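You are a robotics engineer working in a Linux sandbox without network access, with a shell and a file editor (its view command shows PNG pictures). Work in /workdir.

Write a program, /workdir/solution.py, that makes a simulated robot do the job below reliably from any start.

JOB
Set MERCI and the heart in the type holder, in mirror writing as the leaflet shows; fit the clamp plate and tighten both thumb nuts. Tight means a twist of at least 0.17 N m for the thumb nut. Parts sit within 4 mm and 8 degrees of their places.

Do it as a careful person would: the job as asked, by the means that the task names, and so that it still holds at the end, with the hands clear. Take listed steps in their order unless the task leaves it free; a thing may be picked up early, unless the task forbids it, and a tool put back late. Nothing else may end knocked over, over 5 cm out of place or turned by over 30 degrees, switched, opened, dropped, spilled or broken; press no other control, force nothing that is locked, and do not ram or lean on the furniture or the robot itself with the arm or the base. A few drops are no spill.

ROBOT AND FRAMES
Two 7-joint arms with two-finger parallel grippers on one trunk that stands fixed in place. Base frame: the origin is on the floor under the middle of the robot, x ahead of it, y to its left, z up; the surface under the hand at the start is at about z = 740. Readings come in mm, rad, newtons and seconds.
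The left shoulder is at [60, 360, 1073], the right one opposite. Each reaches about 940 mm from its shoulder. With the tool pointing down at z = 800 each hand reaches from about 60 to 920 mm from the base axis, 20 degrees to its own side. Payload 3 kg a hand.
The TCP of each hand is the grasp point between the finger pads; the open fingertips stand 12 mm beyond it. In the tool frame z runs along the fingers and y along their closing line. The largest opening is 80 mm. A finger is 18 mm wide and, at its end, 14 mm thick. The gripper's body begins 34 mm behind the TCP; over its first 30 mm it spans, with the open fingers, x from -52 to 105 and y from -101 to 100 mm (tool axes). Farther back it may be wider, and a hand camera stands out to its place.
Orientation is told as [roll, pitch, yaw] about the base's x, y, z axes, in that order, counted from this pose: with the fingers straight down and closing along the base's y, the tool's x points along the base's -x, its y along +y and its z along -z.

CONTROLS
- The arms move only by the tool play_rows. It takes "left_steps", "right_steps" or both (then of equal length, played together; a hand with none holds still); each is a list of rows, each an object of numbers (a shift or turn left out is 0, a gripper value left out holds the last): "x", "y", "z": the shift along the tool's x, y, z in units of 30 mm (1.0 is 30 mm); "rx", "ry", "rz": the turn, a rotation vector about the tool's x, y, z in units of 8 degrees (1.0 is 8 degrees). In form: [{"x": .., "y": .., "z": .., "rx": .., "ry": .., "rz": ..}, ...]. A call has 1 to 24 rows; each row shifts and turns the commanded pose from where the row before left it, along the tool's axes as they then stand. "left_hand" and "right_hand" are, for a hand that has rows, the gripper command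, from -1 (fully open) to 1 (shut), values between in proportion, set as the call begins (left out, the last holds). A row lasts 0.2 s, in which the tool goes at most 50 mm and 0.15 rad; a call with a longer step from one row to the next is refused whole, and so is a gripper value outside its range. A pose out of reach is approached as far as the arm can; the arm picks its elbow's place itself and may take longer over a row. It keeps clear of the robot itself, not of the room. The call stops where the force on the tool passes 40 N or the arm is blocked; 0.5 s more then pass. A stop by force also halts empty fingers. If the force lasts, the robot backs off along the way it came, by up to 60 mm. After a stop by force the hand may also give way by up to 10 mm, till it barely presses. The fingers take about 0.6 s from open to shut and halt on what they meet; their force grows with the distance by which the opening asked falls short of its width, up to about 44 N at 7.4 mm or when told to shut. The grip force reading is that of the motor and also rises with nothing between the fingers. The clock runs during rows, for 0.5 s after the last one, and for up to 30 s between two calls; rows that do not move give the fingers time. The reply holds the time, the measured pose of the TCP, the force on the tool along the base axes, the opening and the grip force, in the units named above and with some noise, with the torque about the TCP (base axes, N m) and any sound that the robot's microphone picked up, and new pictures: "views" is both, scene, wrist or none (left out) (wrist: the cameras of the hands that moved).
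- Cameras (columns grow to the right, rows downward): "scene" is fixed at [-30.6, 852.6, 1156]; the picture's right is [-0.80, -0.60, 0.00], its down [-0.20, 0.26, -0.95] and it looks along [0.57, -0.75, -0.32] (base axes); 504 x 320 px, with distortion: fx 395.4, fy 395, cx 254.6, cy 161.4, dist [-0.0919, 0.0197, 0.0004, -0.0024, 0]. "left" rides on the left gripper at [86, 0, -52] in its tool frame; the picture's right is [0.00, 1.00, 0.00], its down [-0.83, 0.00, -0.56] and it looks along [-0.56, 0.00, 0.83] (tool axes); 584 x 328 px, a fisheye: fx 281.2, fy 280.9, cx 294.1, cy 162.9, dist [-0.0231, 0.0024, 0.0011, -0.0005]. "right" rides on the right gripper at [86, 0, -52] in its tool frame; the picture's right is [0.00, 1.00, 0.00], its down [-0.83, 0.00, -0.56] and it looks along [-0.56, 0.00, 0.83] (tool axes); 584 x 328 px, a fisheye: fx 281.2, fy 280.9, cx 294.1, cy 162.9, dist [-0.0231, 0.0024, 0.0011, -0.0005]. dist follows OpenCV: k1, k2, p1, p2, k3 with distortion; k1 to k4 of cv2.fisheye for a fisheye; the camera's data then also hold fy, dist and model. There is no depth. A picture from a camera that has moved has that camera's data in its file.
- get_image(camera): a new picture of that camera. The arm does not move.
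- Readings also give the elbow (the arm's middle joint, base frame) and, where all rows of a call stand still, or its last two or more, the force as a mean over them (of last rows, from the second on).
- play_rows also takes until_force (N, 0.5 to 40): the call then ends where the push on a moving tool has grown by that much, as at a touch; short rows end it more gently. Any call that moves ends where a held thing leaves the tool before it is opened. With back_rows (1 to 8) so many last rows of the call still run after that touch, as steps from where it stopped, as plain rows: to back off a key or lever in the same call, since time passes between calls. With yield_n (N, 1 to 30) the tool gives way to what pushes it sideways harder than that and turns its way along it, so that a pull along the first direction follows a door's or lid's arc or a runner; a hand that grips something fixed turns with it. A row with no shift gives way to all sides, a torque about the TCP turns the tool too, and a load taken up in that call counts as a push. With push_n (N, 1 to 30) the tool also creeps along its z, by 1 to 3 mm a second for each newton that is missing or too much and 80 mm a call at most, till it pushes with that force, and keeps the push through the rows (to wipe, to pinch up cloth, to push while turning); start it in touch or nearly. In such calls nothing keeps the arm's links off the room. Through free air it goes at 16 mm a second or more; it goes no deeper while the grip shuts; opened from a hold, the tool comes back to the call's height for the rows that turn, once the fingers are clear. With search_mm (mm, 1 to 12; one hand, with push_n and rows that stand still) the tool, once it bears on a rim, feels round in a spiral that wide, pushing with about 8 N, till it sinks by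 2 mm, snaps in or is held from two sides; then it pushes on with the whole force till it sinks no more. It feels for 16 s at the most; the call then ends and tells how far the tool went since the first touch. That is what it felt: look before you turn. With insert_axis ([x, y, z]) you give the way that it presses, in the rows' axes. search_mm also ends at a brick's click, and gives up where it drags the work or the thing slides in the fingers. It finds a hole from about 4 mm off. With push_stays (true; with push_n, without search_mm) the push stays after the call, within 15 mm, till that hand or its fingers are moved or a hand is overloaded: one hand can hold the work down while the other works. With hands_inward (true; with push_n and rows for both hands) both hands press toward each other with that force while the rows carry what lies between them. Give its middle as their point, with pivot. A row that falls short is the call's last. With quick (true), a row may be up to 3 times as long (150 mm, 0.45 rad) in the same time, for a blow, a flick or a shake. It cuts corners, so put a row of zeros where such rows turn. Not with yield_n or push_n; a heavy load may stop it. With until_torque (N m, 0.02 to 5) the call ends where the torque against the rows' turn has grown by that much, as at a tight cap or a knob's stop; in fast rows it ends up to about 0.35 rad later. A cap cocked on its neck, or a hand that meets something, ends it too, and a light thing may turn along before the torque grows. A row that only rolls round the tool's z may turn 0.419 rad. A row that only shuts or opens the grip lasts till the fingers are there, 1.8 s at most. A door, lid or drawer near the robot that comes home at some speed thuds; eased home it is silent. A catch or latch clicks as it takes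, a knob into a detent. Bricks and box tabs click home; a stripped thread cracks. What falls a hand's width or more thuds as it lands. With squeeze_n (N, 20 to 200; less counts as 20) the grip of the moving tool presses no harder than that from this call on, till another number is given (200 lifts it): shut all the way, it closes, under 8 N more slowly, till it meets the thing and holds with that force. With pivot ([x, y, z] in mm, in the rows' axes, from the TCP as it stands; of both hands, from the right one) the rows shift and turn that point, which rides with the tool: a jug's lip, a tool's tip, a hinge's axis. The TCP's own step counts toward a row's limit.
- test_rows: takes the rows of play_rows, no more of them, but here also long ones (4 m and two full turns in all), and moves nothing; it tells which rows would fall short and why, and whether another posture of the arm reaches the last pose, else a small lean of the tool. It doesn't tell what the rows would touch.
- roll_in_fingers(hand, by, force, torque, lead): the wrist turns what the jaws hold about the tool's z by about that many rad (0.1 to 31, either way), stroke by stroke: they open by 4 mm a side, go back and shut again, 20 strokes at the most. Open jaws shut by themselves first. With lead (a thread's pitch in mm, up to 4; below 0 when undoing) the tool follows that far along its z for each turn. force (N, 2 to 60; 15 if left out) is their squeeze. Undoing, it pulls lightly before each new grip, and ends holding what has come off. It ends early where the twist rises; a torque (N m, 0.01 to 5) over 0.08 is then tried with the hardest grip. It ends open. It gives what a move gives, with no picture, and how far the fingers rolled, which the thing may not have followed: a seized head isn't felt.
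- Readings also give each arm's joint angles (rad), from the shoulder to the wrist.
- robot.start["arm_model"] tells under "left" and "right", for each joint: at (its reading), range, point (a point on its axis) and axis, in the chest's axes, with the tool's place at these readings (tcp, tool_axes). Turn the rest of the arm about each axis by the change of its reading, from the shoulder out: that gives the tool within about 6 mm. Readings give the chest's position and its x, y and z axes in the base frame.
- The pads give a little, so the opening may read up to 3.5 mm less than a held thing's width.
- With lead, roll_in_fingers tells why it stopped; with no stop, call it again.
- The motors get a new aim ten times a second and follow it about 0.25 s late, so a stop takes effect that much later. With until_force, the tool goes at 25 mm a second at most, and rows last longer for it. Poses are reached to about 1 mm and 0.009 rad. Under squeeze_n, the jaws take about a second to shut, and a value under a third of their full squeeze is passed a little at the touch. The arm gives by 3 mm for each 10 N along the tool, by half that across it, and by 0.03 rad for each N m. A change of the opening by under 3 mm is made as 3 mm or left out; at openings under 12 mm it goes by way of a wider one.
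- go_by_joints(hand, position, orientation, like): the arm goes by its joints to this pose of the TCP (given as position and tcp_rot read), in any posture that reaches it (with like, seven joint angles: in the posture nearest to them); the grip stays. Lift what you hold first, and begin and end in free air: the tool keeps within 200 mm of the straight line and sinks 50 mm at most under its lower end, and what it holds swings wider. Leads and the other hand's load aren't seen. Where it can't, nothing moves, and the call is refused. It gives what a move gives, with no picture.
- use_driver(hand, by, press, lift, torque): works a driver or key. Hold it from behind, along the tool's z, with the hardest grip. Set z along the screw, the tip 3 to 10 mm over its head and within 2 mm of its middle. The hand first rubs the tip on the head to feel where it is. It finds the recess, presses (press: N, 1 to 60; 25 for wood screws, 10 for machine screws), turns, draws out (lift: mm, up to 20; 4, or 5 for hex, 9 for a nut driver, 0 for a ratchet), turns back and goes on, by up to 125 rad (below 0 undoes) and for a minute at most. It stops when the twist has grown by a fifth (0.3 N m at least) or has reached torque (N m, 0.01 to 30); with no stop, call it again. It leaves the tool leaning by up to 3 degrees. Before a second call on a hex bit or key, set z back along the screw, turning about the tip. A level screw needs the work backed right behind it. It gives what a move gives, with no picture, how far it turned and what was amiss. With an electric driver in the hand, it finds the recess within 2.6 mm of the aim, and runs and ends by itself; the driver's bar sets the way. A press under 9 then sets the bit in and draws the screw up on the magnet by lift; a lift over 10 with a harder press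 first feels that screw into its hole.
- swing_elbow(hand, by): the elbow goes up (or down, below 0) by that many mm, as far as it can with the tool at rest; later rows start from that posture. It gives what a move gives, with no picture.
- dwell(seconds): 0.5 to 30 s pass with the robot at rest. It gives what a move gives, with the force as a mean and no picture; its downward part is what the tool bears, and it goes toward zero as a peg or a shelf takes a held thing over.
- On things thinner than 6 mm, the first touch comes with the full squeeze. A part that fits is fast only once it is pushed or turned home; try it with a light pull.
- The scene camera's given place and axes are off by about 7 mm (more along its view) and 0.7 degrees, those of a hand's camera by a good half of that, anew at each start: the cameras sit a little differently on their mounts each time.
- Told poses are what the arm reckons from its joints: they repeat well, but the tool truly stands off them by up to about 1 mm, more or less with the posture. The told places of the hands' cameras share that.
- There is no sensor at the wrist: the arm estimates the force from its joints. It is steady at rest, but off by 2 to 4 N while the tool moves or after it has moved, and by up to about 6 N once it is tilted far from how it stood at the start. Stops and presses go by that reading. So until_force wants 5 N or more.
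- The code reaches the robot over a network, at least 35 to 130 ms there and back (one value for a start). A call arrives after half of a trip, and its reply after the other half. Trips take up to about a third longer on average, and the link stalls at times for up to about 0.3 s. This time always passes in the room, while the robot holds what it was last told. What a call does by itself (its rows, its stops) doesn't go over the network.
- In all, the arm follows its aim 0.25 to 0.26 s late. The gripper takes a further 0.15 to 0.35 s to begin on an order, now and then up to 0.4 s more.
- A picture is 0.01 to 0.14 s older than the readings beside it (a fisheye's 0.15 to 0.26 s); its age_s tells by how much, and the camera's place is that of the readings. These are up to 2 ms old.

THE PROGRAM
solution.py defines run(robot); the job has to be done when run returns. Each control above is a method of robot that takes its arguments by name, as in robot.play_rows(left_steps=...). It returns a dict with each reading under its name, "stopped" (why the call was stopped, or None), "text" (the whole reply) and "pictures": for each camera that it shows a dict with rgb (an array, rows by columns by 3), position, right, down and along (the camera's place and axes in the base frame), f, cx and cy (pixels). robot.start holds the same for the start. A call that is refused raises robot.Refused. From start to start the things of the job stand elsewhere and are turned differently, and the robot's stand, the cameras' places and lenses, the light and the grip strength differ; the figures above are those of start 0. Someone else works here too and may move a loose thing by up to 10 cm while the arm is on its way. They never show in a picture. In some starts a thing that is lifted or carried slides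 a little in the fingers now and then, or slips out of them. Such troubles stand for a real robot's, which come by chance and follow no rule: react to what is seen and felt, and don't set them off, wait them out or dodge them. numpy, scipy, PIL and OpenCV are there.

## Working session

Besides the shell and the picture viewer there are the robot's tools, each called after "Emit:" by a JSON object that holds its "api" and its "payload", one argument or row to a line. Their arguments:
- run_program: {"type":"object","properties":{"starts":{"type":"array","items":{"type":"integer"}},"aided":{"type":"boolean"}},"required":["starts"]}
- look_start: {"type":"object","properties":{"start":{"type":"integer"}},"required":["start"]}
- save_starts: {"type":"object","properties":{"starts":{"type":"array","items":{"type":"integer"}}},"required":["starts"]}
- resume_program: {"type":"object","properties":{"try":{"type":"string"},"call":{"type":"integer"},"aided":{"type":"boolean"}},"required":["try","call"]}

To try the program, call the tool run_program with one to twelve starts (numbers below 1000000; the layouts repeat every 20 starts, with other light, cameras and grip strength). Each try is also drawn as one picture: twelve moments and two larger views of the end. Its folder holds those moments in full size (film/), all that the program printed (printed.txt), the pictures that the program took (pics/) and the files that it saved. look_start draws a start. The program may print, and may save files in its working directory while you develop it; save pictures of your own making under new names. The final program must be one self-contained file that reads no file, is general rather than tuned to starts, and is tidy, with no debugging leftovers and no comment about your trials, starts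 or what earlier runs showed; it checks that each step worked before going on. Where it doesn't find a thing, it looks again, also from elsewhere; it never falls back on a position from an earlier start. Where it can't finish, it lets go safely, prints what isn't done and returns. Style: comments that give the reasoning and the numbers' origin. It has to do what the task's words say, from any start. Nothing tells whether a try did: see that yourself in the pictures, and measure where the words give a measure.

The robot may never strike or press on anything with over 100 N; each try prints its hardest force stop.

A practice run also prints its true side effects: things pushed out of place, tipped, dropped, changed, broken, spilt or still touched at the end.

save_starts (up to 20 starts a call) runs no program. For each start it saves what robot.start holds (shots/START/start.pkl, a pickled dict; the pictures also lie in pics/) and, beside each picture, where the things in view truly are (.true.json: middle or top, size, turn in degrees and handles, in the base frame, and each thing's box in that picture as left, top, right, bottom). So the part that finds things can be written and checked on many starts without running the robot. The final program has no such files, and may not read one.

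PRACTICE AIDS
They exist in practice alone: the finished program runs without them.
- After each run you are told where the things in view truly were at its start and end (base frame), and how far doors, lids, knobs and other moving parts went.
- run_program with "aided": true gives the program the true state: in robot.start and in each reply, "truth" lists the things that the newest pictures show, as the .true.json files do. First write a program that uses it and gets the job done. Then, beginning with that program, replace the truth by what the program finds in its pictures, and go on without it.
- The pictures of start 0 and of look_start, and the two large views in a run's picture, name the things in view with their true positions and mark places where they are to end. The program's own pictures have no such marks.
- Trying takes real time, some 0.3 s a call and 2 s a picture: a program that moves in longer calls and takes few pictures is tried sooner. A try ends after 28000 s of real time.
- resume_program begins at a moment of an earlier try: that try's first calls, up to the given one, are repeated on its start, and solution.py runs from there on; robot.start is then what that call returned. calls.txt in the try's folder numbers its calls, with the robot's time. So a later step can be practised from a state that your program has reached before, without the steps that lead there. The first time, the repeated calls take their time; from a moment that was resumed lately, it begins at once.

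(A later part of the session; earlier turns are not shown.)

View /workdir/pics/m1.png

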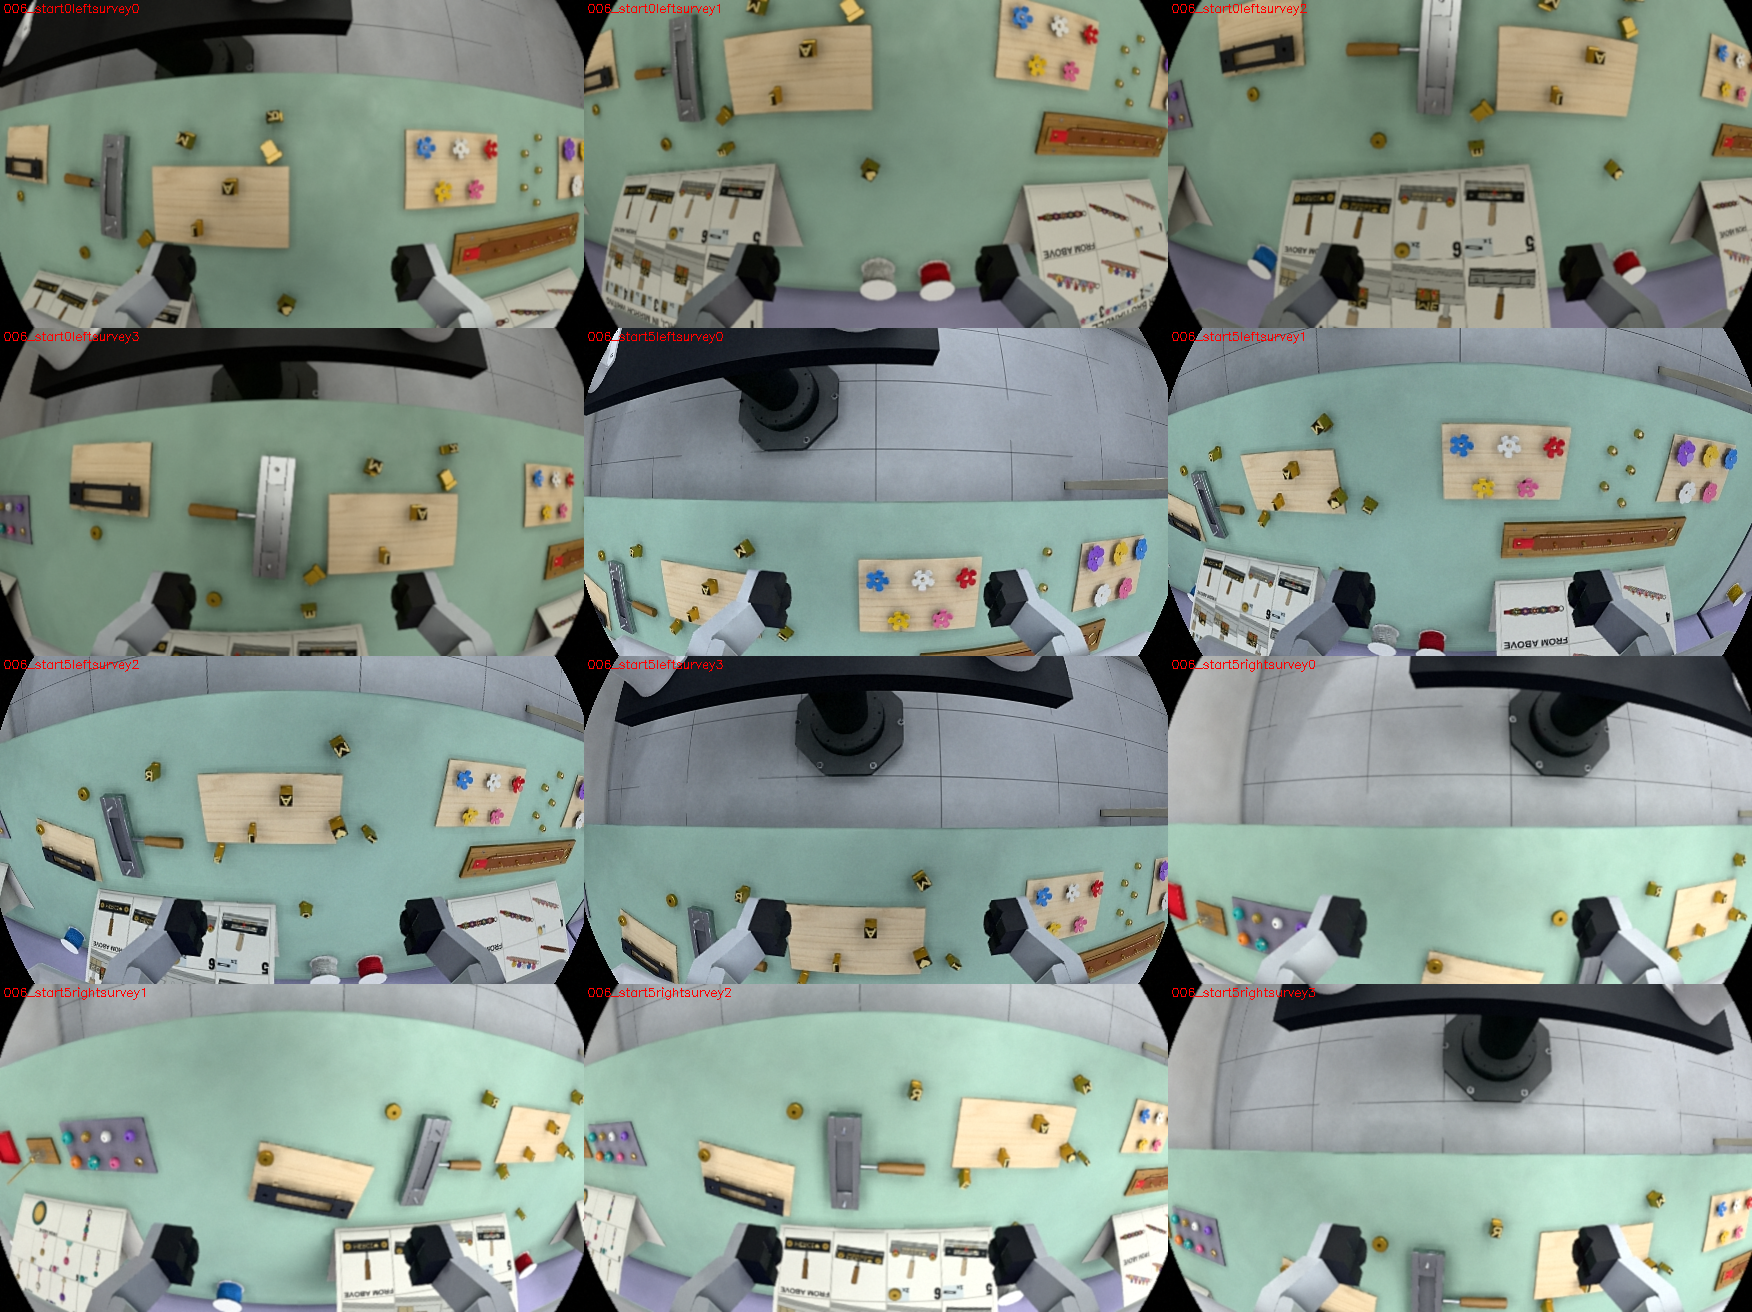

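```bash
cd /workdir; ls; ls src dev runs; wc -l src/*; cat src/10_geometry.py
```

```text
dev
pics
runs
shots
solution.py
src
start0
dev:
ba.py
ba2.py
base.py
cam.py
e1_left.npy
e1_right.npy
ex1.py
ex2.py
ex3.py
layouts.py
mont.py
pm.py
t1.py
t2.py

runs:
002_start1
003_start1
004_start1
005_start1
006_start0
006_start5

src:
10_geometry.py
40_arm.py
collect.py
tmp_view.py
  116 src/10_geometry.py
  255 src/40_arm.py
   62 src/collect.py
    6 src/tmp_view.py
  439 total
import itertools

import cv2
import numpy as np
from scipy.spatial.transform import Rotation

# Lengths are in mm and angles in degrees, unless a name or a comment says otherwise.
TABLE = 740.0
UP = np.array([0.0, 0.0, 1.0])


class Trouble(Exception):
    """A step did not work out; the caller may look again and retry."""


# ----------------------------------------------------------------------------- frames and boxes

def frame(position=(0, 0, 0), yaw=0.0, pitch=0.0, roll=0.0):
    """4 x 4 pose: turned about x, then y, then z, then shifted."""
    pose = np.eye(4)
    pose[:3, :3] = Rotation.from_euler("xyz", [roll, pitch, yaw], degrees=True).as_matrix()
    pose[:3, 3] = position
    return pose


def nudge(step):
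    """The small motion given by a shift and a rotation vector (rad)."""
    pose = np.eye(4)
    pose[:3, :3] = cv2.Rodrigues(np.array(step[3:6], float))[0]
    pose[:3, 3] = step[:3]
    return pose


def inverse(pose):
    back = np.eye(4)
    back[:3, :3] = pose[:3, :3].T
    back[:3, 3] = -pose[:3, 3] @ pose[:3, :3]
    return back


def apply(pose, points):
    return np.asarray(points, float) @ pose[:3, :3].T + pose[:3, 3]


def unit(v):
    return v / (np.linalg.norm(v, axis=-1, keepdims=True) + 1e-12)


def wrap(angle, period=360.0):
    return (angle + period / 2) % period - period / 2


def yaw_of(pose):
    return np.degrees(np.arctan2(pose[1, 0], pose[0, 0]))


def tilt_of(pose):
    return np.degrees(np.arccos(np.clip(pose[2, 2], -1, 1)))


def turn_between(a, b):
    return np.degrees(np.arccos(np.clip((np.sum(a[:3, :3] * b[:3, :3]) - 1) / 2, -1, 1)))


def apart(a, b):
    """Distance over the table between two poses."""
    return np.hypot(*(a[:2, 3] - b[:2, 3]))


FINGERS_DOWN = np.diag([-1.0, 1.0, -1.0, 1.0])


def tool_frame(way):
    """Pose of a waypoint (x, y, z, yaw, pitch, roll). A positive pitch lifts the camera's side."""
    return frame(way[:3], *way[3:]) @ FINGERS_DOWN


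def waypoint(pose, near_yaw=0.0):
    """The reverse of tool_frame. The yaw counts on past half a turn, as the wrist joint does."""
    roll, pitch, yaw = Rotation.from_matrix((pose @ FINGERS_DOWN)[:3, :3]).as_euler("xyz", degrees=True)
    return np.r_[pose[:3, 3], near_yaw + wrap(yaw - near_yaw), pitch, roll]


class Box:
    """A box given by its extents along the axes of a pose."""

    def __init__(self, x, y, z, pose=None):
        self.low, self.high = np.array([x, y, z], float).T
        self.pose = np.eye(4) if pose is None else pose
        self.half = (self.high - self.low) / 2
        self.centre = apply(self.pose, (self.high + self.low) / 2)

    def at(self, pose, grown=0.0):
        return Box(*np.c_[self.low - grown, self.high + grown], pose @ self.pose)

    def corners(self):
        return apply(self.pose, list(itertools.product(*np.c_[self.low, self.high])))

    def surface(self, spacing):
        ticks = [np.linspace(a, b, int(np.ceil((b - a) / spacing)) + 1) for a, b in zip(self.low, self.high)]
        points = np.stack(np.meshgrid(*ticks), -1).reshape(-1, 3)
        return apply(self.pose, points[((points == self.low) | (points == self.high)).any(1)])

    def distance(self, points):
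        """Signed distance of points from the box, negative inside."""
        out = np.abs((points - self.centre) @ self.pose[:3, :3]) - self.half
        return np.linalg.norm(np.maximum(out, 0), axis=-1) + np.minimum(out.max(-1), 0)

    def hides(self, eye, points):
        """Whether the box stands between the eye and each point."""
        start = (eye - self.centre) @ self.pose[:3, :3]
        along = (points - eye) @ self.pose[:3, :3] + 1e-9
        a, b = (-self.half - start) / along, (self.half - start) / along
        enter, leave = np.minimum(a, b).max(-1), np.maximum(a, b).min(-1)
        return (enter < leave) & (leave > 0) & (enter < 1)
```

```bash
cd /workdir; cat src/40_arm.py; cat src/tmp_view.py; cat src/collect.py
```

```text
# ----------------------------------------------------------------------------- the arms

# The hand in tool axes, from its description and from its outline in the other hand's camera.
FINGERTIP = 12.0
HAND_BODY = [
    Box((-24, 24), (-102, 102), (-155, -34)),
    Box((-52, -30), (-16, 16), (-80, -44)),                                     # housing opposite the camera
    Box((-13, 13), (-14, 14), (-13, 13), frame((92, 0, -64), pitch=-34)),       # camera
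    Box((26, 80), (-6, 6), (-98, -66)),                                         # its stalk
]
HAND_POINTS = np.vstack([box.surface(12) for box in HAND_BODY])


def finger_boxes(gap):
    """Both fingers at an opening: 14.5 mm thick at the tip, spreading to 27 mm at the root."""
    boxes = []
    for half_width, inner, outer, z in ((9, 0, 14.5, (-8, FINGERTIP)), (10, 8, 20, (-16, -8)), (11, 8, 27, (-34, -16))):
        for side in (-1, 1):
            boxes.append(Box((-half_width, half_width), sorted(side * (gap / 2 + np.array([inner, outer]))), z))
    return boxes


def hand_points(gap, load=()):
    """Points on the hand, its fingers and the boxes (in tool axes) that it carries."""
    return np.vstack([HAND_POINTS] + [box.surface(4.5) for box in finger_boxes(gap)]
                     + [box.surface(8) for box in load])


def between(a, b, shift, turn):
    """Waypoints from just after a up to b, at most shift mm and turn degrees apart."""
    count = max(1, int(np.ceil(max(np.linalg.norm(b[:3] - a[:3]) / shift, np.linalg.norm(b[3:] - a[3:]) / turn))))
    return [a + (b - a) * i / count for i in range(1, count + 1)]


def along_path(start, path, shift, turn):
    ways = []
    for a, b in zip([start] + list(path), path):
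        ways += between(a, b, shift, turn)
    return ways


def rows_through(start, ways):
    """play_rows steps (units of 30 mm and 8 degrees, in tool axes) that lead through waypoints."""
    rows, last = [], tool_frame(start)
    for way in ways:
        pose = tool_frame(way)
        step = inverse(last) @ pose
        turn = Rotation.from_matrix(step[:3, :3]).as_rotvec(degrees=True)
        rows.append(dict(zip(("x", "y", "z", "rx", "ry", "rz"), np.r_[step[:3, 3] / 30, turn / 8].tolist())))
        last = pose
    return rows


def raised(way, by):
    return way + [0, 0, by, 0, 0, 0]


class Arm:
    """One arm: its readings, its motions and its camera."""

    # Link lengths from arm_model: shoulder to elbow, elbow to wrist, wrist to the hand's axis, and on to the TCP.
    UPPER, FOREARM, CRANK, HAND = 326.6, 392.8, 88.0, 207.0
    FOREARM_BEND = np.arctan2(82.5, 384)
    MAX_ROWS = 24

    def __init__(self, robot, side):
        self.robot, self.side, self.reply = robot, side, robot.start
        self.sign = 1 if side == "left" else -1
        model = robot.start["arm_model"][side]
        self.shoulder = np.array(robot.start["chest position"]) + model["point"][0]
        self.twist_range = np.degrees(model["range"][6])
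        self.aim = waypoint(self.pose)
        self.opening = 80.0
        self.load = []
        self.eye = Eye(self.pose, robot.start["pictures"][side])

    def reading(self, name):
        return np.array(self.reply[f"{self.side}_{name}"])

    @property
    def pose(self):
        roll, pitch, yaw = np.degrees(self.reading("tcp_rot"))
        return tool_frame(np.r_[self.reading("position"), yaw, pitch, roll])

    @property
    def where(self):
        return waypoint(self.pose, self.aim[3])

    @property
    def gap(self):
        return float(self.reading("finger_gap"))

    # -- what the arm can reach

    def posture(self, way):
        """Elbow, wrist, wrist bend and last joint's angle with the elbow up, which the arm prefers."""
        pose = tool_frame(way)
        axis = pose[:3, 2]
        head = pose[:3, 3] - self.HAND * axis
        back = (self.shoulder - head) * [1, 1, 0]
        for _ in range(4):
            back = unit(back - (back @ axis) * axis)
            wrist = head + self.CRANK * back
            span = np.linalg.norm(wrist - self.shoulder)
            out = (wrist - self.shoulder) / span
            over = unit(UP - out[2] * out)
            angle = np.arccos(np.clip((span ** 2 + self.FOREARM ** 2 - self.UPPER ** 2)
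                                      / (2 * span * self.FOREARM), -1, 1))
            forearm = np.cos(angle + self.FOREARM_BEND) * out - np.sin(angle + self.FOREARM_BEND) * over
            # The small second term keeps the wrist's hinge defined where hand and forearm line up.
            hinge = np.cross(forearm, axis)
            plane = np.cross(over, out)
            hinge = unit(hinge * np.sign(hinge @ plane) + 0.1 * plane)
            back = np.cross(hinge, axis)
        elbow = wrist - self.FOREARM * (np.cos(angle) * out - np.sin(angle) * over)
        bend = np.degrees(np.arctan2(-forearm @ back, forearm @ axis))
        twist = -np.degrees(np.arctan2(np.cross(back, pose[:3, 0]) @ axis, back @ pose[:3, 0]))
        rough = way[3] - self.bearing(way)
        return elbow, wrist, bend, self.sign * (rough + wrap(twist - rough))

    def bearing(self, way):
        return np.degrees(np.arctan2(way[1] - self.shoulder[1], way[0] - self.shoulder[0]))

    def strain(self, way):
        """0 for an easy pose, over 1 where the elbow would have to swing far out, infinite out of reach."""
        _, wrist, bend, twist = self.posture(way)
        span = np.linalg.norm(wrist - self.shoulder)
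        spare = min(twist - self.twist_range[0], self.twist_range[1] - twist)
        # The elbow is straight at a span of 719 mm and folded to its stop at 213 mm.
        if not 140 < span < 705 or spare < -15 or bend < -30:
            return np.inf
        return max(0, (span - 660) / 60) + max(0, (290 - span) / 70) + max(0, (20 - spare) / 20) \
            + max(0, (15 - bend) / 20)

    def ways_for(self, pose):
        """The waypoints, a whole turn apart, that give a tool pose; the easiest first."""
        way = waypoint(pose)
        ways = [way + [0, 0, 0, turn, 0, 0] for turn in (-360, 0, 360)]
        ways = [(self.strain(w), i, w) for i, w in enumerate(ways) if abs(w[3] - self.bearing(w)) < 260]
        return [w for strain, _, w in sorted(ways) if strain < np.inf]

    def clearance(self, ways, obstacles, points):
        """Least distance of the hand's points, the wrist and the forearm from the obstacles."""
        least = np.inf
        for way in ways:
            pose = tool_frame(way)
            elbow, wrist, _, _ = self.posture(way)
            hand = apply(pose, points)
            # The links are about 50 mm in radius; 10 mm more allow for another place of the elbow.
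            links = np.vstack([apply(pose, [(0, 0, -z) for z in (160, 207, 245)]), np.linspace(wrist, elbow, 6)])
            for box in obstacles:
                least = min(least, box.distance(links).min() - 60)
                if box.distance(way[:3]) < 200:
                    least = min(least, box.distance(hand).min())
            if least < 0:
                break
        return least

    def reaches(self, path):
        """Ask the robot whether it can follow a path from here, clear of itself."""
        rows = rows_through(self.aim, along_path(self.aim, path, 400, 60))
        if len(rows) > self.MAX_ROWS:
            return False
        try:
            return "fall short" not in self.robot.test_rows(**{f"{self.side}_steps": rows})["text"]
        except self.robot.Refused:
            return False

    def route(self, goal, obstacles, start=None):
        """A free path to the goal: up, across and down, by way of one more point if need be."""
        here = start is None
        start = self.aim if here else start
        points = hand_points(self.opening, self.load)
        if self.clearance([goal], obstacles, points) < 0:
            return None

        def lifted(way, extra):
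            # Nothing on the table but the leaflets stands higher than a stamp set in the holder, 41 mm.
            lowest = apply(tool_frame(way), points)[:, 2].min()
            return raised(way, max(0, TABLE + 48 + extra - lowest))

        options = []
        for extra in (0, 70, 160, 290):
            a, b = lifted(start, extra), lifted(goal, extra)
            options.append([a, b])
            for dx, dy in itertools.product((0, -70, 70, -150, 150), (0, -120, 120)):
                via = (a + b) / 2 + [dx, dy, 0, 0, 0, 0]
                options.append([a, via, b])
                options.append([a, np.r_[via[:3], a[3:]], np.r_[via[:3], b[3:]], b])

        def effort(path):
            ways = np.array([start] + path + [goal])
            return np.linalg.norm(np.diff(ways[:, :3], axis=0), axis=1).sum() + 30 * len(path)

        allowed = max(1.0, self.strain(start), self.strain(goal)) + 0.8
        refusals = 0
        for path in sorted(options, key=effort):
            ways = along_path(path[0], path[1:], 30, 12)
            if max(map(self.strain, ways)) > allowed or self.clearance(ways, obstacles, points) < 0:
                continue
            path = [w for w, before in zip(path + [goal], [start] + path) if np.abs(w - before).max() > 0.01]
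            if not here or not path or self.reaches(path):
                return path or [goal]
            refusals += 1
            if refusals == 6:
                break
        return None

    # -- motions

    def play(self, rows, opening=None, **options):
        if opening is not None:
            self.opening = opening
            options[f"{self.side}_hand"] = float(np.clip(1 - opening / 40, -1, 1))
        self.reply = self.robot.play_rows(**{f"{self.side}_steps": rows}, **options)
        return self.reply["stopped"]

    def move(self, path, shift=40.0, opening=None, look=False):
        """Follow waypoints through free air; with look, end at rest and return the camera's view."""
        ways = along_path(self.aim, path, shift, min(8.0, shift / 2))
        # A picture is up to 0.26 s old and the arm 0.25 s late: one more row lets both catch up.
        ways += ways[-1:] * look
        for first in range(0, len(ways), self.MAX_ROWS):
            part = ways[first:first + self.MAX_ROWS]
            last = first + self.MAX_ROWS >= len(ways)
            stopped = self.play(rows_through(self.aim, part), opening, **({"views": "wrist"} if look and last else {}))
            self.aim = part[-1]
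            miss = self.where - self.aim
            if stopped or np.linalg.norm(miss[:3]) > 6 or np.abs(miss[3:]).max() > 3:
                self.aim = self.where
                raise Trouble(f"the {self.side} arm did not get where it was sent ({stopped})")
        # The robot does not tell its commanded pose. Poses scatter evenly about it, so a running
        # mean of the misses keeps the two from drifting apart after stops.
        self.aim = self.aim + 0.25 * miss
        return View(self.eye, self.pose, self.gap, self.reply["pictures"][self.side]) if look else None

    def go(self, goal, obstacles, opening=None, look=False):
        if opening is not None and opening > self.opening:
            self.opening = opening
        path = self.route(goal, obstacles)
        if path is None:
            raise Trouble(f"the {self.side} arm has no free way")
        return self.move(path, 25.0 if self.load else 45.0, opening, look)

    def look(self):
        self.reply = self.robot.get_image(camera=self.side)
        return View(self.eye, self.pose, self.gap, self.reply["pictures"][self.side])

    def viewpoint(self, target, distance, yaw, pitch):
        """The tool pose at which the camera looks straight at a target from a distance."""
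        pose = tool_frame([0, 0, 0, yaw, pitch, 0])
        pose[:3, 3] = target - apply(pose @ self.eye.mount, (0, 0, distance))
        return pose

class Eye:
    def __init__(self, tool, picture):
        cam=np.eye(4); cam[:3,:3]=Rotation.from_matrix(np.array([picture[k] for k in ('right','down','along')]).T).as_matrix(); cam[:3,3]=picture['position']
        self.mount=inverse(tool)@cam
class View:
    def __init__(self,eye,tool,gap,picture): pass
import pickle
TRUTH={}
def rec(arm,name,extra=None):
    r=arm.reply
    for t in r.get('truth',[]):
        key=t['name']
        if key=='thumb nut' or 'flower' in key or 'bead' in key or 'reel' in key: key+=str(t['centre'])
        TRUTH[key]=t
    LOG.append(dict(name=name,side=arm.side,reply={k:v for k,v in r.items() if k not in('text',)},aim=arm.aim.copy()))
LOG=[]
def run(robot):
    try: work(robot)
    finally:
        pickle.dump(dict(start=robot.start,log=LOG,truth=TRUTH),open('data.pkl','wb'))
def work(robot):
    L,R=Arm(robot,'left'),Arm(robot,'right')
    print(type(robot.start['truth']))
    rec(L,'start');rec(R,'start')
    for A in (L,R):
        A.move([np.r_[A.aim[:2],1070,0,0,0],np.array([400,A.sign*560,1060,0,0,0.])])
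    for A in (L,R):
        s=A.sign
        for i,w in enumerate(([430,s*400,1050,0,34,0],[470,s*400,1060,0,5,0],[470,s*130,1060,0,5,0],[430,s*130,1050,0,34,0])):
            A.move([np.array(w,float)],look=True); rec(A,'survey%d'%i)
        for g in (40,0):
            A.move([A.aim]*6,opening=g,look=True); rec(A,'finger%d'%g)
        A.move([np.array([400,A.sign*560,1060,0,0,0.])],opening=80)
    def tp(t): return frame((*t['centre'][:2],TABLE),t['yaw'])
    obs=[Box((-2000,2000),(-2000,2000),(0,TABLE+45))]
    if 'leaflet' in TRUTH:
        obs.append(Box((-210,210),(0,297),(-130,0),frame((0,-96.5,0),roll=63.2)).at(tp(TRUTH['leaflet']),14))
    else: print('NO LEAFLET'); return
    H=tp(TRUTH['type holder'])@frame((0,-50.7,19.5))
    def visit(A,name,target,dist,yaws,pitches):
        for pitch in pitches:
            for d in (dist,dist+30,dist+70):
                for yaw in yaws:
                    for w in A.ways_for(A.viewpoint(target,d,yaw,pitch)):
                        if A.strain(w)>1.5: continue
                        p=A.route(w,obs)
                        if p is not None:
                            try: A.move(p,45,look=True)
                            except Trouble as e: print(e); continue
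                            rec(A,name); print(name,np.round(w),round(A.strain(w),2),np.round(A.posture(w)[2:]),np.round(np.degrees(A.reading('joint angles'))),len(p)); return True
        print(name,'none')
    for A in (L,R):
        b=A.bearing(H[:3,3])
        for i,(dy,pitch,d) in enumerate(((0,25,230),(85,25,170),(80,0,190),(0,-5,170),(-80,0,190),(-90,30,170),(-170,10,190))):
            visit(A,'holder%d'%i,H[:3,3],d,[b+A.sign*dy+k for k in (0,15,-15,30,-30)],[pitch,pitch-15])
        if A is R:
            P=tp(TRUTH['clamp plate'])@frame((0,0,19)); b=A.bearing(P[:3,3])
            visit(A,'plate0',P[:3,3],200,[b,b+30,b-30],[30,15,0])
            visit(A,'plate1',P[:3,3],180,[yaw_of(P)+8,yaw_of(P)+188],[0,15])
        for k,t in list(TRUTH.items()):
            if (A is L and 'stamp' in k) or (A is R and 'nut' in k):
                c=np.array(t['centre']); c[2]=t['foot_top_z'][1]; b=A.bearing(c)
                visit(A,k+'/top',c,150,[b,b+40,b-40,b+80,b-80],[30,15,0])
                visit(A,k+'/pre',c,130,[t['yaw'],t['yaw']+180,t['yaw']+90,t['yaw']-90],[0,15])
                if t['tilt']:
                    for dy in (-110,100,-200): visit(A,k+'/x%d'%dy,c,135,[b+A.sign*dy+j for j in (0,20,-20)],[0,15])
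        try: A.go(np.array([400,A.sign*560,1060,0,0,0.]),obs)
        except Trouble as e: print(e)
```

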